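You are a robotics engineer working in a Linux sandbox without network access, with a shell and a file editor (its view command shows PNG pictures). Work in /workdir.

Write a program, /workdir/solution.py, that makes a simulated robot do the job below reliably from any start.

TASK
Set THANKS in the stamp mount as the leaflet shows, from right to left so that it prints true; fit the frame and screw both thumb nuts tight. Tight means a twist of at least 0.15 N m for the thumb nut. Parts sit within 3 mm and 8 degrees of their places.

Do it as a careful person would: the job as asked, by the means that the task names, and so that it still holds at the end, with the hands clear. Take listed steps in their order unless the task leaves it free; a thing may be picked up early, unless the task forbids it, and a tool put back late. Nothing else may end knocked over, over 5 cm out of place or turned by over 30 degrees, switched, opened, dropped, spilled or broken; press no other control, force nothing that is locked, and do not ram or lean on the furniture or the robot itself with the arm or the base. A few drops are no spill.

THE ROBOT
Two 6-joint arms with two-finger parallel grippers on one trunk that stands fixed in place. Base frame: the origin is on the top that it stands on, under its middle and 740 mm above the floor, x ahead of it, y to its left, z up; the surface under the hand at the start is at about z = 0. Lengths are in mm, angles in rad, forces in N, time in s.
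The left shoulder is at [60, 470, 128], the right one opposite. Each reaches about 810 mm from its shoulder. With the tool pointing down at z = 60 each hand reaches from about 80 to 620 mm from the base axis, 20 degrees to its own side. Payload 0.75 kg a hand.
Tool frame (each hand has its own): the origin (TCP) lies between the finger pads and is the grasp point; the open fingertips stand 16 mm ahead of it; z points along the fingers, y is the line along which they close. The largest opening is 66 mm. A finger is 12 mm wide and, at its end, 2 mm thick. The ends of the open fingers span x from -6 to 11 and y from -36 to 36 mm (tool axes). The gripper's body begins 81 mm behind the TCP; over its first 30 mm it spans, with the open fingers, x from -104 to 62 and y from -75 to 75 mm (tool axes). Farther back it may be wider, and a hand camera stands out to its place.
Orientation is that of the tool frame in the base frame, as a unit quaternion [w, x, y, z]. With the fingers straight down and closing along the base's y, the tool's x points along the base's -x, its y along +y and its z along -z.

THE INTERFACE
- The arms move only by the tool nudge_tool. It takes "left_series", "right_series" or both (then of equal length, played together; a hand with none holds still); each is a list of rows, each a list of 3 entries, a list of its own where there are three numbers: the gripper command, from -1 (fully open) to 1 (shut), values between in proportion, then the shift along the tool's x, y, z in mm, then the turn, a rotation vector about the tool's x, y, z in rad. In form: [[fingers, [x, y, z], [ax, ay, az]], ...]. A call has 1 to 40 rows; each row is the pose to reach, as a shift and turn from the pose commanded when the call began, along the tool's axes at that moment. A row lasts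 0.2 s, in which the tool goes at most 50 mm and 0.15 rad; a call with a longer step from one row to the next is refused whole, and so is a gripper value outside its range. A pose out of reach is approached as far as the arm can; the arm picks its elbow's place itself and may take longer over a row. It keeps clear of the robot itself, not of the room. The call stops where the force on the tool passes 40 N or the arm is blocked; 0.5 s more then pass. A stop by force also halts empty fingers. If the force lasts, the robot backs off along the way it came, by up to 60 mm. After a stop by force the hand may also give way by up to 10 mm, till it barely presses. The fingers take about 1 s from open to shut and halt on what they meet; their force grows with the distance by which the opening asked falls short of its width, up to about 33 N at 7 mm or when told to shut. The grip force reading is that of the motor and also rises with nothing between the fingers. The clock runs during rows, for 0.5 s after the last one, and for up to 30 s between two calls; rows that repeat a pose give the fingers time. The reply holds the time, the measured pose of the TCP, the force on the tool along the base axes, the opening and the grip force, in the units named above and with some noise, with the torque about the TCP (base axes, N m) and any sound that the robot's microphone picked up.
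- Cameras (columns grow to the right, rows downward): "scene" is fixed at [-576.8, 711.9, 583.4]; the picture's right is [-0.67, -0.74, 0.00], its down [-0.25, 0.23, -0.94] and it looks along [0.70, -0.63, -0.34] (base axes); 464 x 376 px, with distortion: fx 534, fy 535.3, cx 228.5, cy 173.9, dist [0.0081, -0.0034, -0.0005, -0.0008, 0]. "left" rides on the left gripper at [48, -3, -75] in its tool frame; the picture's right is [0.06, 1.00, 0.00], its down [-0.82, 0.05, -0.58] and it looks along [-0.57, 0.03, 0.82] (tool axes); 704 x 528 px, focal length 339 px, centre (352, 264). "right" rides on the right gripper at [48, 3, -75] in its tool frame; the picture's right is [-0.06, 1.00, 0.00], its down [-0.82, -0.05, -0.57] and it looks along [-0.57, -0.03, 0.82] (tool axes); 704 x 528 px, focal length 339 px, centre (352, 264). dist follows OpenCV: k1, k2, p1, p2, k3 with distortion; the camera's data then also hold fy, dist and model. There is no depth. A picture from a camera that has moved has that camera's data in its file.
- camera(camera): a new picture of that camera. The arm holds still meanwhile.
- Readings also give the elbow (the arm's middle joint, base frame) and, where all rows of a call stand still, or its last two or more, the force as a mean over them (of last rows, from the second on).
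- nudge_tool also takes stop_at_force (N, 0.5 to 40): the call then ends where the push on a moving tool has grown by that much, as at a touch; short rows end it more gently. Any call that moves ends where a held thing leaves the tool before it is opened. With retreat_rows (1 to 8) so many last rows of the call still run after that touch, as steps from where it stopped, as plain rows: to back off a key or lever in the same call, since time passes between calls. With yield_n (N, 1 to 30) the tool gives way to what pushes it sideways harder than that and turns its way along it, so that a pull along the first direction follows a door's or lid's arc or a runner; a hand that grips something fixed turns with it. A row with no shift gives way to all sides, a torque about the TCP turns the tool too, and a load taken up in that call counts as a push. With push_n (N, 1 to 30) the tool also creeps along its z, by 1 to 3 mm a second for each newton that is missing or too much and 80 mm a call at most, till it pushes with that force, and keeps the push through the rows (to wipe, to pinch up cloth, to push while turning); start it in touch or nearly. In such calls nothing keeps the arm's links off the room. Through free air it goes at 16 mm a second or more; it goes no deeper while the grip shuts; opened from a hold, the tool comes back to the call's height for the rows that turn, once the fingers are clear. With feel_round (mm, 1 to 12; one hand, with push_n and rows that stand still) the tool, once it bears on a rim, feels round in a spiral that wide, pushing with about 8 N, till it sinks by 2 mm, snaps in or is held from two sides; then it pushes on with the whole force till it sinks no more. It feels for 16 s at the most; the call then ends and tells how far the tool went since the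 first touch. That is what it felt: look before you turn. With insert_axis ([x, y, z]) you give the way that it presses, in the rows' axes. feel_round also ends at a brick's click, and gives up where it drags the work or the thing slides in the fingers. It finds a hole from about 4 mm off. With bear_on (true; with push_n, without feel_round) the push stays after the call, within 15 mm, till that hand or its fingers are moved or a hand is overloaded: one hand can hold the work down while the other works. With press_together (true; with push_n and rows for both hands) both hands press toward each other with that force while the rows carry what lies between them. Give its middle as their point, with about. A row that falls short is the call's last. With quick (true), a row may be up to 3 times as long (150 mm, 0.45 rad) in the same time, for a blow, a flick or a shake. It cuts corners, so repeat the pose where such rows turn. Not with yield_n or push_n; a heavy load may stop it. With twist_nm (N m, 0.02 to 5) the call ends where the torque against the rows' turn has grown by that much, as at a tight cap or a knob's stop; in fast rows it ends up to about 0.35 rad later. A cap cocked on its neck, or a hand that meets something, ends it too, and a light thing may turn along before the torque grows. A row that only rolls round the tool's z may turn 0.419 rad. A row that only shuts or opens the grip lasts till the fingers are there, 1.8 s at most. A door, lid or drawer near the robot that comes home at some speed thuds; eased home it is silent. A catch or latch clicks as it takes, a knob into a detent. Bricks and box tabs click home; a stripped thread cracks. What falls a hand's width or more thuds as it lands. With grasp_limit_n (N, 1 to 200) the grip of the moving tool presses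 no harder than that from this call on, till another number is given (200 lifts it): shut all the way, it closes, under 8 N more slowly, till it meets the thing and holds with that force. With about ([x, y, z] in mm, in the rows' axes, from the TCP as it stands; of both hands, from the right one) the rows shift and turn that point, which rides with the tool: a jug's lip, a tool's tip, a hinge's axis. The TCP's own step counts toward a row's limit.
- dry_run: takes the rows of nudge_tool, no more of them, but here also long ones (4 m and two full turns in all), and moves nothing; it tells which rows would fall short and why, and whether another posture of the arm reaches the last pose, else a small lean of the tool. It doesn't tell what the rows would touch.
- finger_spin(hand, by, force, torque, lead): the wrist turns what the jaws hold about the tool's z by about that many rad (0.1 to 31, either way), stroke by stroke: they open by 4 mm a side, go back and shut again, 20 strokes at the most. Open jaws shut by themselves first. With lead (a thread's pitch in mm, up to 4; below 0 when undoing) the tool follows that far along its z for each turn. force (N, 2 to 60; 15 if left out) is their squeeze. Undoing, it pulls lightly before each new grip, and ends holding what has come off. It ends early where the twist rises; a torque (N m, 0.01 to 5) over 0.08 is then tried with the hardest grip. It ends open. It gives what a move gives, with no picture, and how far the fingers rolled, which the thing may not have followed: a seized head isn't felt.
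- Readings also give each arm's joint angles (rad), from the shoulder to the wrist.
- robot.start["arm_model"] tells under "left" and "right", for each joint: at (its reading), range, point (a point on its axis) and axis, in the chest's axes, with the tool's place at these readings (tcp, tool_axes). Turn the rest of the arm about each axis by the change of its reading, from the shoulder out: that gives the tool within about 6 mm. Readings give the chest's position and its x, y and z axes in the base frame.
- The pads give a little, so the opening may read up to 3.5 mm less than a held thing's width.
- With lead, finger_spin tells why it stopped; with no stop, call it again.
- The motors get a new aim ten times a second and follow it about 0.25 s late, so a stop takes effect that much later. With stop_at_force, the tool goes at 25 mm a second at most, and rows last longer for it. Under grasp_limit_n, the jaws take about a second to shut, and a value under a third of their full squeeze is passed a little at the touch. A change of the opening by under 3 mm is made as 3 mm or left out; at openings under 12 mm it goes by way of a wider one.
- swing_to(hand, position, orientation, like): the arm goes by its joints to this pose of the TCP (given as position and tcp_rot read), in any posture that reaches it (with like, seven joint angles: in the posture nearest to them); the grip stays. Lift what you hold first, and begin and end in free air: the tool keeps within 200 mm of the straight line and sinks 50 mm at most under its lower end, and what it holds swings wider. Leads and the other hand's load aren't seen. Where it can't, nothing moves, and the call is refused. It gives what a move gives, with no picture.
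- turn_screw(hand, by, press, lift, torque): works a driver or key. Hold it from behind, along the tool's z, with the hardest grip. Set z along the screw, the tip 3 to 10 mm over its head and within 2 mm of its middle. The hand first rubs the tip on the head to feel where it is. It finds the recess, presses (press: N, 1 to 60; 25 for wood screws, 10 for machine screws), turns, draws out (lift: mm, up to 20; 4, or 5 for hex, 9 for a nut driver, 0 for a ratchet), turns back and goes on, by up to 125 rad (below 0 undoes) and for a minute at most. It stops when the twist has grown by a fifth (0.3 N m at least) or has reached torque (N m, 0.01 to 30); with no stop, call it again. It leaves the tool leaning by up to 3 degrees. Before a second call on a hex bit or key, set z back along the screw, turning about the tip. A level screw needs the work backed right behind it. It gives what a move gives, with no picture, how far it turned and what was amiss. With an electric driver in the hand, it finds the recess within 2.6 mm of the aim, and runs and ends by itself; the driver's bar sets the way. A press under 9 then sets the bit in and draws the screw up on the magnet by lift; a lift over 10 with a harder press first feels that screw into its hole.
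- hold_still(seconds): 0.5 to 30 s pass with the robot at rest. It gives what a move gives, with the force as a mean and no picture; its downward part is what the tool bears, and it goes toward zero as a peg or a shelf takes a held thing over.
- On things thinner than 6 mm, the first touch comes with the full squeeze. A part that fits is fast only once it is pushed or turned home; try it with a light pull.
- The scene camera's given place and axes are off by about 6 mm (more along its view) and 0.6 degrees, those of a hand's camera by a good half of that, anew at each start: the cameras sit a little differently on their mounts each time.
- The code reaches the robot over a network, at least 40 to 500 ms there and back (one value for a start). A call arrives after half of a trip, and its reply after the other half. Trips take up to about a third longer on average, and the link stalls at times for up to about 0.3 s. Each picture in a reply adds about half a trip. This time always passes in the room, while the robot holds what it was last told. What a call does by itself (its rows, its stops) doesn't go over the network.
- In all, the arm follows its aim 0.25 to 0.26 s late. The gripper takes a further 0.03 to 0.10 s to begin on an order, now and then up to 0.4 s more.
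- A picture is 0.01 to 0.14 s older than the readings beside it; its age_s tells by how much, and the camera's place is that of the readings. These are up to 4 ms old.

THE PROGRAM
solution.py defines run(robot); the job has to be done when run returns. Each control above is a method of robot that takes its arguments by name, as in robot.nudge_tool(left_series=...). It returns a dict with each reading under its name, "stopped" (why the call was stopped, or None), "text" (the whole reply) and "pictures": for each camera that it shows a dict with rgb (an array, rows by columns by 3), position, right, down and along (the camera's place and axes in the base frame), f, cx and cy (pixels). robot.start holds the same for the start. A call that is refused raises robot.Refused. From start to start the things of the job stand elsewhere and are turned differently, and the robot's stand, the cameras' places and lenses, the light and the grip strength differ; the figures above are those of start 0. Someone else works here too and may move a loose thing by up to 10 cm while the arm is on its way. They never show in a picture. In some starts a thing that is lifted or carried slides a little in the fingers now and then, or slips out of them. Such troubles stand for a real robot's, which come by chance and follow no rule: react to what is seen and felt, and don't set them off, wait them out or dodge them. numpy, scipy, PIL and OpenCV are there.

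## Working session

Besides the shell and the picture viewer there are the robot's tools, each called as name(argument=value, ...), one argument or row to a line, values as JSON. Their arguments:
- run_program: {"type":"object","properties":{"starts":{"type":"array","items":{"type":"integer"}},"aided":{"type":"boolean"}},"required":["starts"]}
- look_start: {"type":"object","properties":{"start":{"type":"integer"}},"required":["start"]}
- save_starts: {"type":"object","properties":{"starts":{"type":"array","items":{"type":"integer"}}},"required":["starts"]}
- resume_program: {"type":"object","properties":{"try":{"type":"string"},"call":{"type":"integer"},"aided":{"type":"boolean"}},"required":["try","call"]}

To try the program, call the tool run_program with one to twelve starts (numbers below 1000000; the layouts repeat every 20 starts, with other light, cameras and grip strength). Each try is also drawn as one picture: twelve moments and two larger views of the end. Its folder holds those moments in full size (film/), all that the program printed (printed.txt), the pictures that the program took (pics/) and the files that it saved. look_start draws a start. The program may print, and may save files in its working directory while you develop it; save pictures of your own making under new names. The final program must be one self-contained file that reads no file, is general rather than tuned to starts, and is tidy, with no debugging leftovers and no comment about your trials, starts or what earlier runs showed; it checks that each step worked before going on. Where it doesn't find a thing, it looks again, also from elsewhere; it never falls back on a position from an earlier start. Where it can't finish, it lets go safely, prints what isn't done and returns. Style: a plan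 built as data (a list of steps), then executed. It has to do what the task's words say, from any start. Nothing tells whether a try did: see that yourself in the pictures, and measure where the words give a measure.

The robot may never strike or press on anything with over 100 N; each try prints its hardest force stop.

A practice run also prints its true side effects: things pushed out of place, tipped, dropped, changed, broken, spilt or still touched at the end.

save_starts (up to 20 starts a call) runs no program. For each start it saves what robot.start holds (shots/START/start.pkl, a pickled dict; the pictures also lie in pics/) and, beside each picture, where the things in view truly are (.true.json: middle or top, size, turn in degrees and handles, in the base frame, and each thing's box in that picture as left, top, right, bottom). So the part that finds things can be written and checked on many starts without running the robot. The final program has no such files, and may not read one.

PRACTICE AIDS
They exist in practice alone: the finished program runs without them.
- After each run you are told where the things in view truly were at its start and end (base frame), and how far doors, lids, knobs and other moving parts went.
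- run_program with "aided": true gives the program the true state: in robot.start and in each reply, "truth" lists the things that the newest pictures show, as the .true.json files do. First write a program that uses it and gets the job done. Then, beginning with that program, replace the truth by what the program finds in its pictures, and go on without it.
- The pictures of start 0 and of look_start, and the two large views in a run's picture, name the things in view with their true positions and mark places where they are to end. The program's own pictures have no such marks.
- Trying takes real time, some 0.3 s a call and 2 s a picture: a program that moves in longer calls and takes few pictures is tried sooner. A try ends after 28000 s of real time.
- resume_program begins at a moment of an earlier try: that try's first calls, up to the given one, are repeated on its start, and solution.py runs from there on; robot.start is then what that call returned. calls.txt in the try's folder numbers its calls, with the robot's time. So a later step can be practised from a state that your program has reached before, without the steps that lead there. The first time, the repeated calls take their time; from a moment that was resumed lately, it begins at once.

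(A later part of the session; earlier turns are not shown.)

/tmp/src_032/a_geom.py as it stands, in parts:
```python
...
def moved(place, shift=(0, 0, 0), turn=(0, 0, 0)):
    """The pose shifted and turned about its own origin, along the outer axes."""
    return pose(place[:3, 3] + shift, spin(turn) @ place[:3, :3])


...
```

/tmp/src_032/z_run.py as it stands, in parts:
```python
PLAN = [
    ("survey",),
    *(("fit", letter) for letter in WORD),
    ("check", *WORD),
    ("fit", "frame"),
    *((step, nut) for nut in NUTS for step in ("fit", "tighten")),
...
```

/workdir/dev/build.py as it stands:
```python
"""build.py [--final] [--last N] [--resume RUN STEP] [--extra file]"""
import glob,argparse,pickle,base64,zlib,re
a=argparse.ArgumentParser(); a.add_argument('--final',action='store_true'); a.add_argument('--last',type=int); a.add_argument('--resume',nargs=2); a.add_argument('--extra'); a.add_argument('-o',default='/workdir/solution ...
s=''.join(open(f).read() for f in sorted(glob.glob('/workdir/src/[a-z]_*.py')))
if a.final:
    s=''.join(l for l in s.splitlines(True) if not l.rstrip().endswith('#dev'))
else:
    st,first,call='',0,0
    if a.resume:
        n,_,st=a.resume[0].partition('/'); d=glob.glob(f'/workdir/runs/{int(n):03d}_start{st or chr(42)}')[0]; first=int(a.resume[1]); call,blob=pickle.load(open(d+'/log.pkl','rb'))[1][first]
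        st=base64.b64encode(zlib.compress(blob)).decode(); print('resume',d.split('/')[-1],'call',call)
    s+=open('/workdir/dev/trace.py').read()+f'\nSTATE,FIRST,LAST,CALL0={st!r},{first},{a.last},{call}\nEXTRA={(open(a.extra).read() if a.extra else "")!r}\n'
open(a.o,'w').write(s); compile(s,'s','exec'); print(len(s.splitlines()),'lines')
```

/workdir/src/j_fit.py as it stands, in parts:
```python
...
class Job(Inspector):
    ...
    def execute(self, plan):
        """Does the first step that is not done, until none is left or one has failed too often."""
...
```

resume_program(
  try="035_start614",
  call=217,
  aided=true,
)

```text
start 614: the program ran to its end; ended at 525 s after 49 calls; force stops 0; side effects: none; picture: runs/037_start614/film.png
truly, at the start (base frame, mm): letter t block middle [294.0, 119.0, 14.0], turned 31.0 degrees; letter h block middle [199.0, -342.0, 14.0], turned -161.0 degrees; letter a block middle [442.0, -22.0, 14.0], turned -178.0 degrees; letter n block middle [159.0, -193.0, 14.0], turned 60.0 degrees; letter k block middle [336.0, -304.0, 14.0], turned -124.0 degrees; letter s block middle [392.0, -117.0, 14.0], turned -8.0 degrees; metal frame middle [228.0, -139.0, 14.0], turned -89.0 degrees; thumb nut middle [152.0, -62.0, 6.0], turned -110.0 degrees; thumb nut middle [426.0, -261.0, 6.0], turned 3.0 degrees; letter o block middle [439.0, 60.0, 14.0], turned -94.0 degrees; stamp mount middle [335.0, -70.0, 20.0], turned -90.0 degrees; letter u block middle [435.0, -96.0, 14.0], turned -87.0 degrees; frame rest middle [228.0, -139.0, 6.0], turned -89.0 degrees; leaflet middle [601.0, -120.0, 133.0], turned -87.0 degrees; wooden rod middle [238.0, 436.0, 20.0], turned 90.0 degrees; yellow ribbon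 spool middle [442.0, 436.0, 42.0], turned 0.0 degrees
truly, at the end (base frame, mm): letter t block middle [334.0, -119.0, 32.0], turned -90.0 degrees; letter h block middle [334.0, -100.0, 32.0], turned -90.0 degrees; letter a block middle [334.0, -81.0, 32.0], turned -90.0 degrees; letter n block middle [334.0, -62.0, 32.0], turned -90.0 degrees; letter k block middle [334.0, -43.0, 32.0], turned -90.0 degrees; letter s block middle [334.0, -24.0, 32.0], turned -90.0 degrees; metal frame middle [334.0, -71.0, 28.0], turned -90.0 degrees; thumb nut middle [152.0, -62.0, 6.0], turned -110.0 degrees; thumb nut middle [426.0, -261.0, 6.0], turned 3.0 degrees; wooden rod middle [238.0, 436.0, 20.0], turned 90.0 degrees; rod rest middle [238.0, 433.0, 11.0], turned -90.0 degrees; yellow ribbon spool middle [442.0, 436.0, 42.0], turned 0.0 degrees; frame rest middle [226.0, -139.0, 6.0], turned -88.0 degrees; red ribbon spool middle [442.0, 488.0, 42.0], turned 0.0 degrees; dispenser cradle middle [335.0, 540.0, 29.0], turned -90.0 degrees; blue ribbon spool middle [442.0, 540.0, 42.0], turned 0.0 degrees
THANKS is set, the frame is on and both nuts are tight.
```

```bash
cd /workdir && grep -v "fitted [THANKS] " runs/037_start614/notes.txt | cut -c1-170 | head -70
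```

```text
[217 p0 0s] ==== STEP 10 fit frame
[224 p3 428s] fallen frame 3 <271.5 -69.7 0.5 y-0.8 t-1.0,0.2> 573 0.90 [271.26 -69.69  14.53] ['273,-65,2/90/0']
[224 p3 428s] approach frame right 4.76 <255.2 -41.1 17.2 y89.2 t1.0,-0.2> relay
[228 p4 450s] spot frame <271.3 -70.0 0.1 y-0.9 t-0.9,0.3> 174 0.97 True ['273,-65,2/90/0']
[231 p4 456s] take frame (-0.2 0.2 0.1 | 0.1 0.2 0.1) 8.30 24.20
[231 p4 456s] relay <226.9 -144.2 12.0 y0.2 t0.0,0.0> <210.3 -115.7 28.9 y90.1 t0.1,-0.2>
[235 p5 461s] held frame (-0.1 -0.4 -0.3 | 0.1 0.0 -0.1) 94 0.90 <227.5 -144.4 42.8 y0.5 t0.1,-0.0> ['230,-140,45/91/1'] 8.00
[237 p5 466s]   lower (-1.1 -0.3 1.5 | 0.1 -0.1 0.1) [0.7, 1.5, 3.2] ['229,-139,16/91/1']
[238 p5 467s]   lower (-1.1 -0.1 -1.1 | 0.2 -0.2 0.2) [-0.1, 1.2, 8.3] ['229,-139,14/91/0']
[240 p5 471s] approach frame right 0.01 <225.9 -147.7 21.0 y-89.7 t0.0,0.0> direct
[244 p6 480s] spot frame <225.3 -144.3 11.9 y0.3 t0.0,-0.0> 209 1.00 True ['229,-139,14/91/0']
[247 p6 486s] take frame (0.1 -0.0 0.0 | 0.2 0.1 -0.2) 41.00 23.70
[252 p7 496s] held frame (-0.1 0.2 0.4 | 0.3 -0.1 0.1) 171 0.89 <334.6 -75.8 57.2 y179.1 t0.1,0.3> ['337,-70,59/-90/0'] 41.00
[252 p7 496s] mount (-2.9 -0.9 -1.1 | -0.2 0.4 0.1) 304 0.88
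[254 p8 500s] held frame (0.0 0.0 0.0 | 0.0 -0.0 -0.0) 181 0.94 <332.3 -76.7 46.1 y179.1 t0.1,-0.0> ['335,-71,48/-90/1'] 41.00
[254 p8 500s] mount (-2.7 -1.1 -0.8 | -0.2 -0.0 0.1) 283 0.94
[255 p8 503s]   lower (0.6 0.4 8.6 | -0.1 -0.0 0.0) [1.4, 1.3, 2.9] ['334,-70,44/-90/0']
[256 p8 504s]   lower (0.9 0.4 4.6 | -0.1 -0.0 -0.1) [1.4, 1.8, 3.4] ['333,-71,40/-90/0']
[257 p8 506s]   lower (0.5 0.1 1.0 | -0.1 -0.1 -0.1) [1.0, 0.5, 3.7] ['333,-70,37/-90/0']
[258 p8 507s]   lower (1.2 0.4 0.2 | -0.1 -0.1 -0.1) [0.6, 0.3, 10.3] ['333,-71,36/-90/0']
[258 p8 507s] frame let go (1.3 0.5 9.0 | -0.0 0.3 -0.0) ['333,-71,36/-90/0']
[261 p9 510s] mount (-2.4 -0.4 -1.4 | 0.0 -0.3 -0.0) 305 0.83
[261 p9 510s]    fitted frame <0.1 -0.1 27.5 y-179.8 t-0.0,0.1> 125 0.97 False ['334,-71,28/-90/0']
[264 p10 519s] mount (-3.5 -2.2 -1.1 | 0.2 -0.3 -0.1) 611 0.85
[264 p10 519s]    fitted frame <-0.0 0.8 26.8 y-179.8 t0.1,0.0> 169 0.90 True ['334,-71,28/-90/0']
[264 p10 519s] ==== STEP 11 end
[266 p10 525s] END cpu 20.84
```

```bash
cd /workdir && python3 dev/build.py --resume 35/605 10
```

```text
resume 035_start605 call 248
1841 lines
```

resume_program(
  try="035_start605",
  call=248,
  aided=true,
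)

```text
start 605: the program ran to its end; ended at 1349 s after 283 calls; force stops 0; side effects: none; picture: runs/038_start605/film.png
truly, at the start (base frame, mm): letter t block middle [386.0, -220.0, 14.0], turned 168.0 degrees; letter h block middle [114.0, -263.0, 14.0], turned 47.0 degrees; letter a block middle [323.0, 102.0, 14.0], turned -115.0 degrees; letter n block middle [380.0, -390.0, 14.0], turned -131.0 degrees; letter k block middle [362.0, 173.0, 14.0], turned -25.0 degrees; letter s block middle [181.0, -356.0, 14.0], turned 85.0 degrees; metal frame middle [191.0, -96.0, 14.0], turned -92.0 degrees; thumb nut middle [126.0, -79.0, 6.0], turned 127.0 degrees; thumb nut middle [266.0, -311.0, 6.0], turned 53.0 degrees; letter o block middle [389.0, 10.0, 14.0], turned -94.0 degrees; stamp mount middle [285.0, -120.0, 20.0], turned -90.0 degrees; letter u block middle [385.0, -146.0, 14.0], turned -87.0 degrees; leaflet middle [535.0, -140.0, 133.0], turned -89.0 degrees; frame rest middle [191.0, -96.0, 6.0], turned -92.0 degrees; yellow ribbon spool middle [392.0, 386.0, 42.0], turned 0.0 degrees; wooden rod middle [188.0, 386.0, 20.0], turned 90.0 degrees
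truly, at the end (base frame, mm): letter t block middle [285.0, -168.0, 32.0], turned -90.0 degrees; letter h block middle [285.0, -149.0, 32.0], turned -90.0 degrees; letter a block middle [286.0, -131.0, 32.0], turned -90.0 degrees; letter n block middle [286.0, -112.0, 32.0], turned 90.0 degrees; letter k block middle [286.0, -93.0, 32.0], turned -90.0 degrees; letter s block middle [285.0, -74.0, 32.0], turned -90.0 degrees; metal frame middle [285.0, -121.0, 28.0], turned 90.0 degrees; thumb nut middle [285.0, -212.0, 35.0], turned -164.0 degrees; thumb nut middle [286.0, -28.0, 35.0], turned 124.0 degrees; wooden rod middle [188.0, 386.0, 20.0], turned 90.0 degrees; yellow ribbon spool middle [392.0, 386.0, 42.0], turned 0.0 degrees; rod rest middle [188.0, 383.0, 11.0], turned -90.0 degrees; red ribbon spool middle [392.0, 438.0, 42.0], turned 0.0 degrees; dispenser cradle middle [285.0, 490.0, 29.0], turned -90.0 degrees; spool rest middle [392.0, 490.0, 18.0], turned -90.0 degrees; stamp mount middle [285.0, -120.0, 20.0], turned -90.0 degrees
fit frame: not seen at its seat: frame
The first nut is tight: the wrist read 0.33 and 0.33 N m.
The second nut is tight: the wrist read 0.32 and 0.30 N m.
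THANKS is set, the frame is on and both nuts are tight.
```

```bash
cd /workdir && grep -v "fitted [THANKS] " runs/038_start605/notes.txt | cut -c1-250 | head -32
```

```text
[248 p0 0s] ==== STEP 10 fit frame
[251 p1 537s] mount (-1.7 -2.8 -0.1 | -0.0 -0.0 0.1) 311 0.44
[254 p2 546s] mount (-1.5 -1.8 0.4 | -0.2 -0.0 0.1) 369 0.53
[254 p2 546s]    fitted frame <-0.3 0.1 44.7 y179.9 t-0.0,0.6> 92 0.35 False ['280,-120,48/81/0']
[257 p3 555s] mount (-1.6 -2.5 0.2 | 0.1 0.0 0.1) 325 0.50
[257 p3 555s]    fitted frame <0.4 0.5 46.5 y179.9 t0.0,3.7> 88 0.38 False ['280,-120,48/81/0']
[260 p4 565s] mount (-1.5 -1.3 -0.7 | -0.2 -0.3 0.2) 329 0.51
[260 p4 565s]    fitted frame <0.1 0.5 43.2 y-179.7 t0.0,-2.1> 83 0.36 False ['280,-120,48/81/0']
[260 p4 565s] TROUBLE fit frame not seen at its seat: frame
[260 p4 565s] ==== STEP 11 fit frame
[267 p7 584s] fallen frame 3 <283.2 -121.5 46.5 y171.1 t-1.1,0.3> 746 0.93 [ 282.98 -121.43   60.47] ['280,-120,48/81/0']
[267 p7 584s] approach frame right 0.18 <283.6 -118.1 55.5 y81.1 t1.1,-0.3> direct
[271 p8 607s] spot frame <283.0 -121.3 46.7 y171.1 t-1.0,0.2> 208 0.99 True ['280,-120,48/81/0']
[274 p8 614s] take frame (0.5 -0.0 -0.0 | 0.0 -0.0 -0.0) 40.90 29.90
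[278 p9 620s] held frame (-0.1 0.0 0.5 | 0.1 -0.1 0.0) 164 0.85 <288.6 -121.5 60.2 y180.0 t-0.0,-0.2> ['286,-120,62/90/1'] 40.90
[278 p9 620s] mount (-1.7 -1.8 -0.3 | -0.3 0.0 0.2) 308 0.89
[280 p10 624s] held frame (-0.0 0.0 0.0 | -0.0 -0.1 -0.0) 175 0.91 <286.9 -123.8 48.1 y180.0 t0.1,-0.2> ['285,-122,50/90/1'] 40.90
[280 p10 624s] mount (-2.0 -1.9 -0.2 | -0.4 -0.0 0.2) 288 0.92
[281 p10 627s]   lower (0.4 0.4 11.2 | -0.1 0.2 -0.3) [1.1, 1.2, 3.7] ['284,-122,47/90/0']
[282 p10 629s]   lower (0.0 0.1 8.2 | -0.1 0.2 -0.3) [0.9, 0.8, 4.1] ['284,-122,44/90/0']
[283 p10 630s]   lower (-0.1 0.2 5.0 | -0.1 0.2 -0.2) [0.7, 1.9, 4.1] ['284,-122,41/90/0']
[284 p10 632s]   lower (-0.2 0.1 2.3 | -0.0 0.2 -0.2) [1.5, 0.8, 3.1] ['284,-122,38/90/0']
[285 p10 633s]   lower (0.1 0.1 -0.7 | -0.0 0.2 -0.2) [0.5, 1.0, 6.8] ['284,-122,35/90/0']
[285 p10 633s] frame let go (0.4 0.1 7.9 | 0.1 0.3 -0.2) ['284,-122,35/90/0']
[288 p11 638s] mount (-1.7 -1.8 -0.3 | -0.3 -0.4 0.2) 385 0.92
[288 p11 638s]    fitted frame <-0.3 0.1 26.3 y179.8 t-0.0,-0.1> 126 0.96 True ['284,-122,28/90/0']
[288 p11 638s] ==== STEP 12 fit first nut
[288 p11 638s] approach first nut right 0.00 <273.0 -312.7 18.0 y0.0 t0.0,0.0> direct
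[291 p12 645s] spot first nut <268.9 -313.1 0.8 y0.0 t-0.0,-0.0> 62 0.71 True ['126,-79,6/127/0', '266,-311,6/53/0']
[294 p12 651s] take first nut (0.1 0.0 -0.7 | -0.1 0.0 -0.0) 24.60 30.20
[298 p13 659s] held first nut (0.5 0.0 -0.4 | -0.0 -0.3 -0.0) 65 0.92 <288.3 -29.3 65.3 y89.7 t0.0,-0.3> ['126,-79,6/127/0', '286,-28,71/142/0'] 24.60
[298 p13 659s] mount (-1.9 -1.8 -0.1 | -0.1 -0.1 0.2) 115 0.76
```

```bash
cd /workdir && cat > dev/x_shift.py <<'E'
# practice only: the mount is not where the program has it
job.places['mount'] = moved(job.places['mount'], (-25, 32, 0), (0, 0, 0.1))
job.execute(PLAN[:3])
E
python3 dev/build.py --resume 35/602 2 --extra dev/x_shift.py
```

```text
resume 035_start602 call 69
1841 lines
```

resume_program(
  try="035_start602",
  call=69,
  aided=true,
)

```text
start 602: the program ran to its end; ended at 262 s after 76 calls; force stops 0; side effects: none; picture: runs/039_start602/film.png
truly, at the start (base frame, mm): letter t block middle [405.0, 144.0, 14.0], turned 99.0 degrees; letter h block middle [502.0, -311.0, 14.0], turned 65.0 degrees; letter a block middle [164.0, 9.0, 14.0], turned 142.0 degrees; letter n block middle [368.0, -383.0, 14.0], turned -108.0 degrees; letter k block middle [392.0, 64.0, 14.0], turned 54.0 degrees; letter s block middle [397.0, 203.0, 14.0], turned 45.0 degrees; metal frame middle [241.0, -117.0, 14.0], turned -90.0 degrees; thumb nut middle [155.0, 70.0, 6.0], turned 95.0 degrees; thumb nut middle [427.0, -10.0, 6.0], turned 83.0 degrees; stamp mount middle [335.0, -70.0, 20.0], turned -90.0 degrees; frame rest middle [241.0, -117.0, 6.0], turned -90.0 degrees; letter o block middle [439.0, 60.0, 14.0], turned -94.0 degrees; letter u block middle [435.0, -96.0, 14.0], turned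 -87.0 degrees; leaflet middle [584.0, 17.0, 133.0], turned -91.0 degrees; wooden rod middle [238.0, 436.0, 20.0], turned 90.0 degrees; yellow ribbon spool middle [442.0, 436.0, 42.0], turned 0.0 degrees
truly, at the end (base frame, mm): letter t block middle [334.0, -119.0, 32.0], turned -90.0 degrees; letter h block middle [335.0, -100.0, 32.0], turned -90.0 degrees; letter a block middle [164.0, 9.0, 14.0], turned 142.0 degrees; letter n block middle [368.0, -383.0, 14.0], turned -108.0 degrees; letter k block middle [392.0, 64.0, 14.0], turned 54.0 degrees; letter s block middle [397.0, 203.0, 14.0], turned 45.0 degrees; metal frame middle [241.0, -117.0, 14.0], turned -90.0 degrees; thumb nut middle [155.0, 70.0, 6.0], turned 95.0 degrees; thumb nut middle [427.0, -10.0, 6.0], turned 83.0 degrees; wooden rod middle [238.0, 436.0, 20.0], turned 90.0 degrees; rod rest middle [238.0, 433.0, 11.0], turned -90.0 degrees; frame rest middle [241.0, -117.0, 6.0], turned -90.0 degrees; stamp mount middle [335.0, -71.0, 20.0], turned -90.0 degrees; letter u block middle [435.0, -96.0, 14.0], turned -87.0 degrees; letter o block middle [439.0, 60.0, 14.0], turned -94.0 degrees
fit H: the mount does not show where it was
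THANKS is set, the frame is on and both nuts are tight.
```

```bash
cd /workdir && grep -v "lower" runs/039_start602/notes.txt | cut -c1-250 | head -32
```

```text
[69 p0 0s] ==== STEP 2 fit H
[69 p0 0s] approach H right 0.30 <499.0 -319.4 27.5 y-115.0 t0.0,0.0> direct
[72 p1 126s] spot H <498.9 -316.8 -0.1 y-115.9 t-0.2,-0.3> 170 0.97 True ['502,-311,14/65/0']
[75 p1 131s] take H (0.7 0.4 0.5 | 0.0 -0.2 0.1) 20.90 32.60
[80 p2 143s] held H (-0.1 -0.3 0.0 | 0.4 -0.4 -0.3) 110 0.93 <313.4 -67.3 55.2 y-85.3 t-0.2,0.5> ['312,-64,70/-85/0'] 20.90
[80 p2 143s] mount (1.1 4.1 0.2 | -0.1 0.0 1.2) 29 0.13
[80 p2 143s] TROUBLE fit H the mount does not show where it was
[80 p2 143s] relay <408.0 -160.0 0.0 y30.0 t0.0,0.0> <405.9 -161.2 27.0 y-149.8 t-0.4,-0.6>
[84 p3 151s] held H (-0.1 -0.0 -0.0 | -0.1 0.2 0.0) 106 0.90 <408.2 -159.7 31.7 y29.8 t-0.1,0.3> ['409,-155,46/30/1'] 20.90
[118 p16 200s] sought [('<336.3 -74.0 0.4 y-0.6 t-0.0,-0.2>', 529, 0.95), ('<336.4 -74.4 0.5 y-0.7 t-0.1,-0.1>', 452, 0.95), ('<336.4 -73.7 -1.1 y-0.6 t-0.2,-0.4>', 517, 0.92), ('<336.3 -73.8 0.5 y-0.6 t0.0,-0.1>', 523, 0.94), ('<336.0 -73.5 -0.8 y-0
[118 p16 200s] ==== STEP 3 fit H
[118 p16 200s] approach H right 0.02 <411.6 -158.2 27.5 y30.0 t0.0,0.0> direct
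[121 p17 222s] found H <422.0 -211.6 0.0 y30.0 t0.0,0.0> 0.98 ['423,-206,14/31/0']
[121 p17 222s] spot H <422.1 -211.7 -0.7 y30.0 t0.2,-0.0> 156 0.84 True ['423,-206,14/31/0']
[121 p17 222s] approach H right 0.16 <425.2 -210.0 26.8 y30.0 t-0.2,0.0> direct
[125 p18 227s] spot H <422.0 -211.8 -0.4 y30.1 t0.1,0.1> 174 0.99 True ['423,-206,14/31/0']
[128 p18 232s] take H (0.6 -0.5 0.1 | 0.2 0.0 -0.0) 20.90 32.80
[132 p19 240s] held H (-0.1 -0.6 1.3 | -0.3 0.1 -0.3) 109 0.93 <335.4 -99.4 56.3 y-91.2 t0.2,-0.3> ['336,-96,71/-90/0'] 20.90
[132 p19 240s] mount (-1.4 -0.6 0.2 | 0.1 -0.0 -0.0) 110 0.91
[135 p20 244s] held H (-0.0 0.0 0.1 | 0.1 -0.1 0.0) 107 0.91 <334.1 -99.8 29.4 y-90.7 t-0.3,0.0> ['334,-96,44/-90/1'] 20.90
[135 p20 244s] mount (-1.6 -0.8 0.3 | 0.0 0.0 -0.0) 131 0.90
[139 p20 251s] slid (0.4 0.4 2.4 | 0.1 0.2 0.0) ([8.6, 13.7, -2.4], [-0.18, 0.11, 0.0]) ['335,-101,35/-90/0']
[143 p21 256s] mount (-1.7 -0.7 0.4 | 0.1 -0.1 -0.1) 177 0.90
[143 p21 256s]    fitted T <-0.4 -48.6 17.6 y-90.0 t-0.0,-0.1> 44 1.00 True ['334,-119,32/-90/0']
[143 p21 256s]    fitted H <-0.0 -29.3 17.9 y-89.8 t-0.0,0.1> 55 0.92 True ['335,-100,32/-90/0']
[143 p21 256s] ==== STEP 4 end
[145 p21 262s] END cpu 21.27
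```

```bash
cd /workdir && python3 dev/build.py --final && python3 dev/lint.py && rm -rf /tmp/src_040 && cp -r src /tmp/src_040 && cp solution.py /tmp/final_040.py && grep -nE "note\(|TRACE|#dev|open\(|truth|checkpoint" solution.py
```

```text
1754 lines
once: []
attrs never read set()
non-ascii set()
```

run_program(
  starts=[700,701,702,703,704,705,706,707,708,709,710,711],
)

```text
start 700: the program ran to its end; ended at 898 s after 426 calls; force stops 0; side effects: none; picture: runs/040_start700/film.png
truly, at the start (base frame, mm): letter t block middle [159.0, -1.0, 14.0], turned 92.0 degrees; letter h block middle [392.0, 15.0, 14.0], turned 175.0 degrees; letter a block middle [437.0, 14.0, 14.0], turned 64.0 degrees; letter n block middle [452.0, -166.0, 14.0], turned 43.0 degrees; letter k block middle [319.0, 167.0, 14.0], turned 24.0 degrees; letter s block middle [248.0, 73.0, 14.0], turned -71.0 degrees; metal frame middle [237.0, -70.0, 14.0], turned -90.0 degrees; thumb nut middle [433.0, -49.0, 6.0], turned 167.0 degrees; thumb nut middle [398.0, -317.0, 6.0], turned -98.0 degrees; letter u block middle [435.0, -96.0, 14.0], turned -87.0 degrees; stamp mount middle [335.0, -70.0, 20.0], turned -90.0 degrees; frame rest middle [237.0, -70.0, 6.0], turned -90.0 degrees; letter o block middle [439.0, 60.0, 14.0], turned -94.0 degrees; leaflet middle [616.0, -20.0, 133.0], turned -89.0 degrees
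truly, at the end (base frame, mm): letter t block middle [335.0, -119.0, 32.0], turned -91.0 degrees; letter h block middle [335.0, -100.0, 32.0], turned -91.0 degrees; letter a block middle [335.0, -81.0, 32.0], turned -91.0 degrees; letter n block middle [335.0, -62.0, 32.0], turned -91.0 degrees; letter k block middle [335.0, -43.0, 32.0], turned -91.0 degrees; letter s block middle [335.0, -24.0, 32.0], turned -90.0 degrees; metal frame middle [336.0, -71.0, 28.0], turned 90.0 degrees; thumb nut middle [334.0, -163.0, 35.0], turned 147.0 degrees; thumb nut middle [336.0, 21.0, 35.0], turned -25.0 degrees; stamp mount middle [335.0, -71.0, 20.0], turned -91.0 degrees; frame rest middle [237.0, -70.0, 6.0], turned -90.0 degrees; letter u block middle [435.0, -96.0, 14.0], turned -87.0 degrees; letter o block middle [439.0, 60.0, 14.0], turned -94.0 degrees
The first nut is tight: the wrist read 0.30 and 0.34 N m.
The second nut is tight: the wrist read 0.31 and 0.33 N m.
THANKS is set, the frame is on and both nuts are tight.

start 701: the program ran to its end; ended at 913 s after 448 calls; force stops 0; side effects: none; picture: runs/040_start701/film.png
truly, at the start (base frame, mm): letter t block middle [387.0, -154.0, 14.0], turned -12.0 degrees; letter h block middle [97.0, -214.0, 14.0], turned -45.0 degrees; letter a block middle [414.0, -37.0, 14.0], turned -71.0 degrees; letter n block middle [251.0, -335.0, 14.0], turned -157.0 degrees; letter k block middle [378.0, 164.0, 14.0], turned -23.0 degrees; letter s block middle [86.0, 2.0, 14.0], turned -49.0 degrees; metal frame middle [185.0, -86.0, 14.0], turned -88.0 degrees; thumb nut middle [164.0, 128.0, 6.0], turned 116.0 degrees; thumb nut middle [195.0, 67.0, 6.0], turned -17.0 degrees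; letter o block middle [389.0, 60.0, 14.0], turned -94.0 degrees; letter u block middle [385.0, -96.0, 14.0], turned -87.0 degrees; leaflet middle [573.0, -132.0, 133.0], turned -90.0 degrees; stamp mount middle [285.0, -70.0, 20.0], turned -90.0 degrees; frame rest middle [185.0, -86.0, 6.0], turned -88.0 degrees; wooden rod middle [188.0, 436.0, 20.0], turned 90.0 degrees
truly, at the end (base frame, mm): letter t block middle [286.0, -118.0, 32.0], turned -90.0 degrees; letter h block middle [286.0, -99.0, 32.0], turned 90.0 degrees; letter a block middle [286.0, -80.0, 32.0], turned -90.0 degrees; letter n block middle [286.0, -61.0, 32.0], turned 90.0 degrees; letter k block middle [286.0, -42.0, 32.0], turned -90.0 degrees; letter s block middle [285.0, -23.0, 32.0], turned -90.0 degrees; metal frame middle [286.0, -69.0, 28.0], turned 90.0 degrees; thumb nut middle [285.0, -161.0, 35.0], turned 177.0 degrees; thumb nut middle [286.0, 23.0, 35.0], turned 56.0 degrees; wooden rod middle [188.0, 436.0, 20.0], turned 90.0 degrees; letter u block middle [385.0, -96.0, 14.0], turned -87.0 degrees; stamp mount middle [286.0, -69.0, 20.0], turned -90.0 degrees; frame rest middle [185.0, -86.0, 6.0], turned -88.0 degrees; letter o block middle [389.0, 60.0, 14.0], turned -94.0 degrees; leaflet middle [573.0, -132.0, 133.0], turned -90.0 degrees
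The first nut is tight: the wrist read 0.33 and 0.32 N m.
The second nut is tight: the wrist read 0.31 and 0.31 N m.
THANKS is set, the frame is on and both nuts are tight.

start 702: the program ran to its end; ended at 1220 s after 508 calls; force stops 0; side effects: none; picture: runs/040_start702/film.png
truly, at the start (base frame, mm): letter t block middle [405.0, 144.0, 14.0], turned 99.0 degrees; letter h block middle [502.0, -311.0, 14.0], turned 65.0 degrees; letter a block middle [164.0, 9.0, 14.0], turned 142.0 degrees; letter n block middle [368.0, -383.0, 14.0], turned -108.0 degrees; letter k block middle [392.0, 64.0, 14.0], turned 54.0 degrees; letter s block middle [397.0, 203.0, 14.0], turned 45.0 degrees; metal frame middle [241.0, -117.0, 14.0], turned -90.0 degrees; thumb nut middle [155.0, 70.0, 6.0], turned 95.0 degrees; thumb nut middle [427.0, -10.0, 6.0], turned 83.0 degrees; letter o block middle [439.0, 60.0, 14.0], turned -94.0 degrees; stamp mount middle [335.0, -70.0, 20.0], turned -90.0 degrees; frame rest middle [241.0, -117.0, 6.0], turned -90.0 degrees; letter u block middle [435.0, -96.0, 14.0], turned -87.0 degrees; leaflet middle [584.0, 17.0, 133.0], turned -91.0 degrees; wooden rod middle [238.0, 436.0, 20.0], turned 90.0 degrees; rod rest middle [238.0, 433.0, 11.0], turned -90.0 degrees
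truly, at the end (base frame, mm): letter t block middle [335.0, -119.0, 32.0], turned -91.0 degrees; letter h block middle [335.0, -100.0, 32.0], turned -91.0 degrees; letter a block middle [335.0, -81.0, 32.0], turned -91.0 degrees; letter n block middle [335.0, -62.0, 32.0], turned 90.0 degrees; letter k block middle [336.0, -43.0, 32.0], turned -90.0 degrees; letter s block middle [336.0, -24.0, 32.0], turned -90.0 degrees; metal frame middle [336.0, -71.0, 28.0], turned 90.0 degrees; thumb nut middle [334.0, -162.0, 35.0], turned 170.0 degrees; thumb nut middle [336.0, 22.0, 35.0], turned 156.0 degrees; frame rest middle [241.0, -117.0, 6.0], turned -90.0 degrees; stamp mount middle [335.0, -70.0, 20.0], turned -91.0 degrees; letter u block middle [435.0, -96.0, 14.0], turned -87.0 degrees; letter o block middle [439.0, 60.0, 14.0], turned -94.0 degrees
fit first nut: the right hand did not get through its move: stopped in row 7 (right hand): the held thing left the tool; the commanded pose is now the measured one
The first nut is tight: the wrist read 0.30 and 0.31 N m.
The second nut is tight: the wrist read 0.33 and 0.36 N m.
THANKS is set, the frame is on and both nuts are tight.

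start 703: the program ran to its end; ended at 940 s after 446 calls; force stops 0; side effects: none; picture: runs/040_start703/film.png
truly, at the start (base frame, mm): letter t block middle [249.0, 147.0, 14.0], turned 49.0 degrees; letter h block middle [286.0, -309.0, 14.0], turned 45.0 degrees; letter a block middle [443.0, -146.0, 14.0], turned -134.0 degrees; letter n block middle [387.0, -350.0, 14.0], turned 82.0 degrees; letter k block middle [394.0, 3.0, 14.0], turned 159.0 degrees; letter s block middle [237.0, -225.0, 14.0], turned -171.0 degrees; metal frame middle [237.0, -70.0, 14.0], turned -90.0 degrees; thumb nut middle [159.0, 9.0, 6.0], turned 86.0 degrees; thumb nut middle [337.0, -263.0, 6.0], turned 27.0 degrees; letter o block middle [439.0, 60.0, 14.0], turned -94.0 degrees; stamp mount middle [335.0, -70.0, 20.0], turned -90.0 degrees; frame rest middle [237.0, -70.0, 6.0], turned -90.0 degrees; letter u block middle [435.0, -96.0, 14.0], turned -87.0 degrees; leaflet middle [602.0, -64.0, 133.0], turned -96.0 degrees
truly, at the end (base frame, mm): letter t block middle [335.0, -118.0, 32.0], turned -90.0 degrees; letter h block middle [335.0, -99.0, 32.0], turned -90.0 degrees; letter a block middle [335.0, -80.0, 32.0], turned -90.0 degrees; letter n block middle [335.0, -61.0, 32.0], turned -90.0 degrees; letter k block middle [335.0, -42.0, 32.0], turned -90.0 degrees; letter s block middle [335.0, -23.0, 32.0], turned -90.0 degrees; metal frame middle [335.0, -69.0, 28.0], turned 90.0 degrees; thumb nut middle [336.0, -161.0, 35.0], turned 162.0 degrees; thumb nut middle [336.0, 23.0, 35.0], turned 97.0 degrees; stamp mount middle [336.0, -69.0, 20.0], turned -90.0 degrees; frame rest middle [237.0, -70.0, 6.0], turned -90.0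 degrees; letter u block middle [435.0, -96.0, 14.0], turned -87.0 degrees; letter o block middle [439.0, 60.0, 14.0], turned -94.0 degrees; leaflet middle [602.0, -64.0, 133.0], turned -96.0 degrees
The first nut is tight: the wrist read 0.33 and 0.32 N m.
The second nut is tight: the wrist read 0.30 and 0.25 N m.
THANKS is set, the frame is on and both nuts are tight.

start 704: the program ran to its end; ended at 1046 s after 479 calls; force stops 0; side effects: none; picture: runs/040_start704/film.png
truly, at the start (base frame, mm): letter t block middle [152.0, -215.0, 14.0], turned 7.0 degrees; letter h block middle [439.0, -149.0, 14.0], turned -151.0 degrees; letter a block middle [419.0, -210.0, 14.0], turned -41.0 degrees; letter n block middle [468.0, -50.0, 14.0], turned -169.0 degrees; letter k block middle [259.0, -196.0, 14.0], turned -130.0 degrees; letter s block middle [466.0, 10.0, 14.0], turned -140.0 degrees; metal frame middle [248.0, 37.0, 14.0], turned -97.0 degrees; thumb nut middle [279.0, 246.0, 6.0], turned 130.0 degrees; thumb nut middle [472.0, -258.0, 6.0], turned 174.0 degrees; red ribbon spool middle [442.0, 488.0, 42.0], turned 0.0 degrees; yellow ribbon spool middle [442.0, 436.0, 42.0], turned 0.0 degrees; blue ribbon spool middle [442.0, 540.0, 42.0], turned 0.0 degrees; green ribbon spool middle [442.0, 592.0, 42.0], turned 0.0 degrees; dispenser cradle middle [335.0, 540.0, 29.0], turned -90.0 degrees; spool rest middle [442.0, 540.0, 18.0], turned -90.0 degrees; orange ribbon spool middle [442.0, 644.0, 42.0], turned 0.0 degrees
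truly, at the end (base frame, mm): letter t block middle [336.0, -118.0, 32.0], turned -90.0 degrees; letter h block middle [336.0, -99.0, 32.0], turned -90.0 degrees; letter a block middle [336.0, -80.0, 32.0], turned -90.0 degrees; letter n block middle [335.0, -61.0, 32.0], turned 90.0 degrees; letter k block middle [335.0, -42.0, 32.0], turned -90.0 degrees; letter s block middle [335.0, -23.0, 32.0], turned -90.0 degrees; metal frame middle [335.0, -70.0, 28.0], turned 90.0 degrees; thumb nut middle [336.0, -162.0, 35.0], turned -156.0 degrees; thumb nut middle [336.0, 22.0, 35.0], turned -174.0 degrees; wooden rod middle [238.0, 436.0, 20.0], turned 90.0 degrees; rod rest middle [238.0, 433.0, 11.0], turned -90.0 degrees; yellow ribbon spool middle [442.0, 436.0, 42.0], turned 0.0 degrees; red ribbon spool middle [442.0, 488.0, 42.0], turned 0.0 degrees; dispenser cradle middle [335.0, 540.0, 29.0], turned -90.0 degrees; blue ribbon spool middle [442.0, 540.0, 42.0], turned 0.0 degrees; stamp mount middle [336.0, -70.0, 20.0], turned -90.0 degrees
The first nut is tight: the wrist read 0.32 and 0.33 N m.
The second nut is tight: the wrist read 0.32 and 0.30 N m.
THANKS is set, the frame is on and both nuts are tight.

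start 705: the program ran to its end; ended at 1057 s after 447 calls; force stops 0; side effects: none; picture: runs/040_start705/film.png
truly, at the start (base frame, mm): letter t block middle [386.0, -220.0, 14.0], turned 168.0 degrees; letter h block middle [114.0, -263.0, 14.0], turned 47.0 degrees; letter a block middle [323.0, 102.0, 14.0], turned -115.0 degrees; letter n block middle [380.0, -390.0, 14.0], turned -131.0 degrees; letter k block middle [362.0, 173.0, 14.0], turned -25.0 degrees; letter s block middle [181.0, -356.0, 14.0], turned 85.0 degrees; metal frame middle [191.0, -96.0, 14.0], turned -92.0 degrees; thumb nut middle [126.0, -79.0, 6.0], turned 127.0 degrees; thumb nut middle [266.0, -311.0, 6.0], turned 53.0 degrees; letter o block middle [389.0, 10.0, 14.0], turned -94.0 degrees; stamp mount middle [285.0, -120.0, 20.0], turned -90.0 degrees; letter u block middle [385.0, -146.0, 14.0], turned -87.0 degrees; leaflet middle [535.0, -140.0, 133.0], turned -89.0 degrees; frame rest middle [191.0, -96.0, 6.0], turned -92.0 degrees
truly, at the end (base frame, mm): letter t block middle [285.0, -168.0, 32.0], turned -90.0 degrees; letter h block middle [285.0, -149.0, 32.0], turned -90.0 degrees; letter a block middle [285.0, -131.0, 32.0], turned -90.0 degrees; letter n block middle [285.0, -112.0, 32.0], turned 90.0 degrees; letter k block middle [286.0, -93.0, 32.0], turned -90.0 degrees; letter s block middle [286.0, -74.0, 32.0], turned -90.0 degrees; metal frame middle [285.0, -121.0, 28.0], turned 90.0 degrees; thumb nut middle [285.0, -28.0, 35.0], turned -155.0 degrees; thumb nut middle [285.0, -212.0, 35.0], turned 126.0 degrees; stamp mount middle [285.0, -120.0, 20.0], turned -90.0 degrees; letter u block middle [385.0, -146.0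, 14.0], turned -87.0 degrees; frame rest middle [191.0, -96.0, 6.0], turned -92.0 degrees; leaflet middle [535.0, -140.0, 133.0], turned -89.0 degrees; letter o block middle [389.0, 10.0, 14.0], turned -94.0 degrees
The first nut is tight: the wrist read 0.32 and 0.32 N m.
The second nut is tight: the wrist read 0.33 and 0.26 N m.
THANKS is set, the frame is on and both nuts are tight.

start 706: the program ran to its end; ended at 931 s after 430 calls; force stops 0; side effects: none; picture: runs/040_start706/film.png
truly, at the start (base frame, mm): letter t block middle [477.0, -35.0, 14.0], turned -10.0 degrees; letter h block middle [439.0, -192.0, 14.0], turned -152.0 degrees; letter a block middle [182.0, 115.0, 14.0], turned 112.0 degrees; letter n block middle [264.0, -263.0, 14.0], turned 112.0 degrees; letter k block middle [159.0, 61.0, 14.0], turned -57.0 degrees; letter s block middle [385.0, -244.0, 14.0], turned 102.0 degrees; metal frame middle [231.0, -37.0, 14.0], turned -89.0 degrees; thumb nut middle [175.0, -153.0, 6.0], turned -123.0 degrees; thumb nut middle [153.0, -213.0, 6.0], turned -69.0 degrees; letter o block middle [439.0, 60.0, 14.0], turned -94.0 degrees; stamp mount middle [335.0, -70.0, 20.0], turned -90.0 degrees; frame rest middle [231.0, -37.0, 6.0], turned -89.0 degrees; letter u block middle [435.0, -96.0, 14.0], turned -87.0 degrees; leaflet middle [613.0, -81.0, 133.0], turned -90.0 degrees; wooden rod middle [238.0, 436.0, 20.0], turned 90.0 degrees; yellow ribbon spool middle [442.0, 436.0, 42.0], turned 0.0 degrees
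truly, at the end (base frame, mm): letter t block middle [336.0, -118.0, 32.0], turned -90.0 degrees; letter h block middle [336.0, -99.0, 32.0], turned 90.0 degrees; letter a block middle [336.0, -80.0, 32.0], turned -90.0 degrees; letter n block middle [336.0, -61.0, 32.0], turned -90.0 degrees; letter k block middle [336.0, -42.0, 32.0], turned -90.0 degrees; letter s block middle [336.0, -23.0, 32.0], turned -90.0 degrees; metal frame middle [336.0, -70.0, 28.0], turned 90.0 degrees; thumb nut middle [336.0, 23.0, 35.0], turned -49.0 degrees; thumb nut middle [335.0, -161.0, 35.0], turned 1.0 degrees; wooden rod middle [238.0, 436.0, 20.0], turned 90.0 degrees; rod rest middle [238.0, 433.0, 11.0], turned -90.0 degrees; yellow ribbon spool middle [442.0, 436.0, 42.0], turned 0.0 degrees; dispenser cradle middle [335.0, 540.0, 29.0], turned -90.0 degrees; stamp mount middle [336.0, -69.0, 20.0], turned -90.0 degrees; spool rest middle [442.0, 540.0, 18.0], turned -90.0 degrees; letter u block middle [435.0, -96.0, 14.0], turned -87.0 degrees
The first nut is tight: the wrist read 0.32 and 0.34 N m.
The second nut is tight: the wrist read 0.33 and 0.32 N m.
THANKS is set, the frame is on and both nuts are tight.

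start 707: the program ran to its end; ended at 1046 s after 472 calls; force stops 0; side effects: none; picture: runs/040_start707/film.png
truly, at the start (base frame, mm): letter t block middle [421.0, 111.0, 14.0], turned -15.0 degrees; letter h block middle [404.0, -290.0, 14.0], turned -138.0 degrees; letter a block middle [283.0, 106.0, 14.0], turned 169.0 degrees; letter n block middle [541.0, -308.0, 14.0], turned -50.0 degrees; letter k block middle [385.0, -66.0, 14.0], turned -2.0 degrees; letter s block middle [405.0, -13.0, 14.0], turned 7.0 degrees; metal frame middle [200.0, -55.0, 14.0], turned -112.0 degrees; thumb nut middle [466.0, -10.0, 6.0], turned 138.0 degrees; thumb nut middle [326.0, -269.0, 6.0], turned 19.0 degrees; letter o block middle [439.0, 60.0, 14.0], turned -94.0 degrees; stamp mount middle [335.0, -70.0, 20.0], turned -90.0 degrees; frame rest middle [200.0, -55.0, 6.0], turned -112.0 degrees; letter u block middle [435.0, -96.0, 14.0], turned -87.0 degrees; leaflet middle [620.0, -46.0, 133.0], turned -92.0 degrees
truly, at the end (base frame, mm): letter t block middle [336.0, -118.0, 32.0], turned -90.0 degrees; letter h block middle [336.0, -99.0, 32.0], turned 90.0 degrees; letter a block middle [336.0, -80.0, 32.0], turned -90.0 degrees; letter n block middle [336.0, -61.0, 32.0], turned 90.0 degrees; letter k block middle [336.0, -42.0, 32.0], turned -90.0 degrees; letter s block middle [336.0, -23.0, 32.0], turned -90.0 degrees; metal frame middle [335.0, -69.0, 28.0], turned -90.0 degrees; thumb nut middle [336.0, -161.0, 35.0], turned -150.0 degrees; thumb nut middle [336.0, 23.0, 35.0], turned 91.0 degrees; stamp mount middle [336.0, -69.0, 20.0], turned -90.0 degrees; letter u block middle [435.0, -96.0, 14.0], turned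 -87.0 degrees; frame rest middle [200.0, -55.0, 6.0], turned -112.0 degrees; letter o block middle [439.0, 60.0, 14.0], turned -94.0 degrees
The first nut is tight: the wrist read 0.30 and 0.32 N m.
The second nut is tight: the wrist read 0.32 and 0.30 N m.
THANKS is set, the frame is on and both nuts are tight.

start 708: the program ran to its end; ended at 895 s after 428 calls; force stops 0; side effects: none; picture: runs/040_start708/film.png
truly, at the start (base frame, mm): letter t block middle [97.0, -237.0, 14.0], turned 42.0 degrees; letter h block middle [477.0, -344.0, 14.0], turned 96.0 degrees; letter a block middle [253.0, 62.0, 14.0], turned 20.0 degrees; letter k block middle [366.0, -76.0, 14.0], turned 159.0 degrees; letter s block middle [282.0, -325.0, 14.0], turned -29.0 degrees; metal frame middle [176.0, -133.0, 14.0], turned -92.0 degrees; thumb nut middle [75.0, -76.0, 6.0], turned 138.0 degrees; thumb nut middle [398.0, -346.0, 6.0], turned 121.0 degrees; letter o block middle [389.0, 10.0, 14.0], turned -94.0 degrees; stamp mount middle [285.0, -120.0, 20.0], turned -90.0 degrees; letter u block middle [385.0, -146.0, 14.0], turned -87.0 degrees; frame rest middle [176.0, -133.0, 6.0], turned -92.0 degrees; leaflet middle [554.0, -70.0, 133.0], turned -87.0 degrees; wooden rod middle [188.0, 386.0, 20.0], turned 90.0 degrees; yellow ribbon spool middle [392.0, 386.0, 42.0], turned 0.0 degrees
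truly, at the end (base frame, mm): letter t block middle [285.0, -168.0, 32.0], turned -90.0 degrees; letter h block middle [285.0, -149.0, 32.0], turned 90.0 degrees; letter a block middle [285.0, -130.0, 32.0], turned -90.0 degrees; letter n block middle [285.0, -111.0, 32.0], turned -90.0 degrees; letter k block middle [286.0, -92.0, 32.0], turned -90.0 degrees; letter s block middle [286.0, -73.0, 32.0], turned -90.0 degrees; metal frame middle [286.0, -120.0, 28.0], turned 90.0 degrees; thumb nut middle [285.0, -211.0, 35.0], turned -95.0 degrees; thumb nut middle [286.0, -27.0, 35.0], turned -166.0 degrees; wooden rod middle [188.0, 386.0, 20.0], turned 90.0 degrees; yellow ribbon spool middle [392.0, 386.0, 42.0], turned 0.0 degrees; rod rest middle [188.0, 383.0, 11.0], turned -90.0 degrees; red ribbon spool middle [392.0, 438.0, 42.0], turned 0.0 degrees; dispenser cradle middle [285.0, 490.0, 29.0], turned -90.0 degrees; blue ribbon spool middle [392.0, 490.0, 42.0], turned 0.0 degrees; spool rest middle [392.0, 490.0, 18.0], turned -90.0 degrees
The first nut is tight: the wrist read 0.32 and 0.34 N m.
The second nut is tight: the wrist read 0.30 and 0.32 N m.
THANKS is set, the frame is on and both nuts are tight.

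start 709: the program ran to its end; ended at 996 s after 487 calls; force stops 0; side effects: none; picture: runs/040_start709/film.png
truly, at the start (base frame, mm): letter t block middle [459.0, -189.0, 14.0], turned 70.0 degrees; letter h block middle [272.0, -288.0, 14.0], turned 91.0 degrees; letter a block middle [404.0, 193.0, 14.0], turned -16.0 degrees; letter n block middle [367.0, -288.0, 14.0], turned 12.0 degrees; letter k block middle [382.0, 115.0, 14.0], turned 125.0 degrees; letter s block middle [410.0, -323.0, 14.0], turned -153.0 degrees; metal frame middle [236.0, -74.0, 14.0], turned -93.0 degrees; thumb nut middle [295.0, 106.0, 6.0], turned 61.0 degrees; thumb nut middle [115.0, -184.0, 6.0], turned 156.0 degrees; letter o block middle [439.0, 60.0, 14.0], turned -94.0 degrees; stamp mount middle [335.0, -70.0, 20.0], turned -90.0 degrees; frame rest middle [236.0, -74.0, 6.0], turned -93.0 degrees; letter u block middle [435.0, -96.0, 14.0], turned -87.0 degrees; leaflet middle [616.0, -32.0, 133.0], turned -94.0 degrees; yellow ribbon spool middle [442.0, 436.0, 42.0], turned 0.0 degrees; rod rest middle [238.0, 433.0, 11.0], turned -90.0 degrees
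truly, at the end (base frame, mm): letter t block middle [334.0, -118.0, 32.0], turned -90.0 degrees; letter h block middle [334.0, -99.0, 32.0], turned -90.0 degrees; letter a block middle [334.0, -80.0, 32.0], turned -91.0 degrees; letter n block middle [335.0, -61.0, 32.0], turned -91.0 degrees; letter k block middle [335.0, -42.0, 32.0], turned -90.0 degrees; letter s block middle [335.0, -24.0, 32.0], turned -91.0 degrees; metal frame middle [335.0, -69.0, 28.0], turned 90.0 degrees; thumb nut middle [334.0, -162.0, 35.0], turned 139.0 degrees; thumb nut middle [336.0, 22.0, 35.0], turned -131.0 degrees; frame rest middle [236.0, -73.0, 6.0], turned -93.0 degrees; stamp mount middle [335.0, -70.0, 20.0], turned -91.0 degrees; letter u block middle [435.0, -96.0, 14.0], turned -87.0 degrees; letter o block middle [439.0, 60.0, 14.0], turned -94.0 degrees
The first nut is tight: the wrist read 0.32 and 0.33 N m.
fit second nut: second nut is not seen down on its stud
The second nut is tight: the wrist read 0.30 and 0.34 N m.
THANKS is set, the frame is on and both nuts are tight.

start 710: the program ran to its end; ended at 1071 s after 556 calls; force stops 0; side effects: none; picture: runs/040_start710/film.png
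truly, at the start (base frame, mm): letter t block middle [253.0, -362.0, 14.0], turned -126.0 degrees; letter h block middle [396.0, -100.0, 14.0], turned 3.0 degrees; letter a block middle [223.0, 152.0, 14.0], turned 112.0 degrees; letter n block middle [340.0, -277.0, 14.0], turned 98.0 degrees; letter k block middle [115.0, 12.0, 14.0], turned 20.0 degrees; letter s block middle [615.0, 65.0, 14.0], turned 11.0 degrees; metal frame middle [214.0, -85.0, 14.0], turned -93.0 degrees; thumb nut middle [376.0, 200.0, 6.0], turned -165.0 degrees; thumb nut middle [265.0, -259.0, 6.0], turned 41.0 degrees; stamp mount middle [335.0, -70.0, 20.0], turned -90.0 degrees; frame rest middle [214.0, -85.0, 6.0], turned -93.0 degrees; letter o block middle [439.0, 60.0, 14.0], turned -94.0 degrees; letter u block middle [435.0, -96.0, 14.0], turned -87.0 degrees; leaflet middle [571.0, -201.0, 133.0], turned -89.0 degrees; wooden rod middle [238.0, 436.0, 20.0], turned 90.0 degrees
truly, at the end (base frame, mm): letter t block middle [334.0, -118.0, 32.0], turned -90.0 degrees; letter h block middle [335.0, -99.0, 32.0], turned -90.0 degrees; letter a block middle [335.0, -80.0, 32.0], turned -90.0 degrees; letter n block middle [335.0, -61.0, 32.0], turned -90.0 degrees; letter k block middle [335.0, -42.0, 32.0], turned -90.0 degrees; letter s block middle [335.0, -23.0, 32.0], turned -90.0 degrees; metal frame middle [335.0, -69.0, 28.0], turned 90.0 degrees; thumb nut middle [336.0, 23.0, 35.0], turned 91.0 degrees; thumb nut middle [334.0, -161.0, 35.0], turned 114.0 degrees; frame rest middle [214.0, -84.0, 6.0], turned -93.0 degrees; stamp mount middle [335.0, -69.0, 20.0], turned -91.0 degrees; leaflet middle [571.0, -201.0, 133.0], turned -89.0 degrees; letter u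 block middle [435.0, -96.0, 14.0], turned -87.0 degrees; letter o block middle [439.0, 60.0, 14.0], turned -94.0 degrees
The first nut is tight: the wrist read 0.28 and 0.28 N m.
The second nut is tight: the wrist read 0.30 and 0.28 N m.
THANKS is set, the frame is on and both nuts are tight.

start 711: the program ran to its end; ended at 931 s after 446 calls; force stops 0; side effects: none; picture: runs/040_start711/film.png
truly, at the start (base frame, mm): letter t block middle [428.0, -280.0, 14.0], turned -159.0 degrees; letter h block middle [479.0, -259.0, 14.0], turned 71.0 degrees; letter a block middle [272.0, 106.0, 14.0], turned -71.0 degrees; letter n block middle [416.0, -39.0, 14.0], turned -26.0 degrees; letter k block middle [448.0, -152.0, 14.0], turned -10.0 degrees; letter s block middle [110.0, -117.0, 14.0], turned 25.0 degrees; metal frame middle [246.0, -75.0, 14.0], turned -92.0 degrees; thumb nut middle [471.0, 142.0, 6.0], turned 24.0 degrees; thumb nut middle [173.0, -280.0, 6.0], turned 149.0 degrees; red ribbon spool middle [442.0, 488.0, 42.0], turned 0.0 degrees; yellow ribbon spool middle [442.0, 436.0, 42.0], turned 0.0 degrees; blue ribbon spool middle [442.0, 540.0, 42.0], turned 0.0 degrees; green ribbon spool middle [442.0, 592.0, 42.0], turned 0.0 degrees; dispenser cradle middle [335.0, 540.0, 29.0], turned -90.0 degrees; spool rest middle [442.0, 540.0, 18.0], turned -90.0 degrees; leaflet middle [619.0, 540.0, 133.0], turned -90.0 degrees
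truly, at the end (base frame, mm): letter t block middle [335.0, -118.0, 32.0], turned -90.0 degrees; letter h block middle [335.0, -99.0, 32.0], turned -90.0 degrees; letter a block middle [335.0, -80.0, 32.0], turned -90.0 degrees; letter n block middle [335.0, -62.0, 32.0], turned 90.0 degrees; letter k block middle [335.0, -43.0, 32.0], turned -90.0 degrees; letter s block middle [335.0, -24.0, 32.0], turned -90.0 degrees; metal frame middle [334.0, -70.0, 28.0], turned 90.0 degrees; thumb nut middle [334.0, -162.0, 35.0], turned 65.0 degrees; thumb nut middle [336.0, 22.0, 35.0], turned -137.0 degrees; wooden rod middle [238.0, 436.0, 20.0], turned 90.0 degrees; rod rest middle [238.0, 433.0, 11.0], turned -90.0 degrees; yellow ribbon spool middle [442.0, 436.0, 42.0], turned 0.0 degrees; red ribbon spool middle [442.0, 488.0, 42.0], turned 0.0 degrees; dispenser cradle middle [335.0, 540.0, 29.0], turned -90.0 degrees; blue ribbon spool middle [442.0, 540.0, 42.0], turned 0.0 degrees; frame rest middle [246.0, -75.0, 6.0], turned -92.0 degrees
The first nut is tight: the wrist read 0.31 and 0.36 N m.
The second nut is tight: the wrist read 0.32 and 0.30 N m.
THANKS is set, the frame is on and both nuts are tight.
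```

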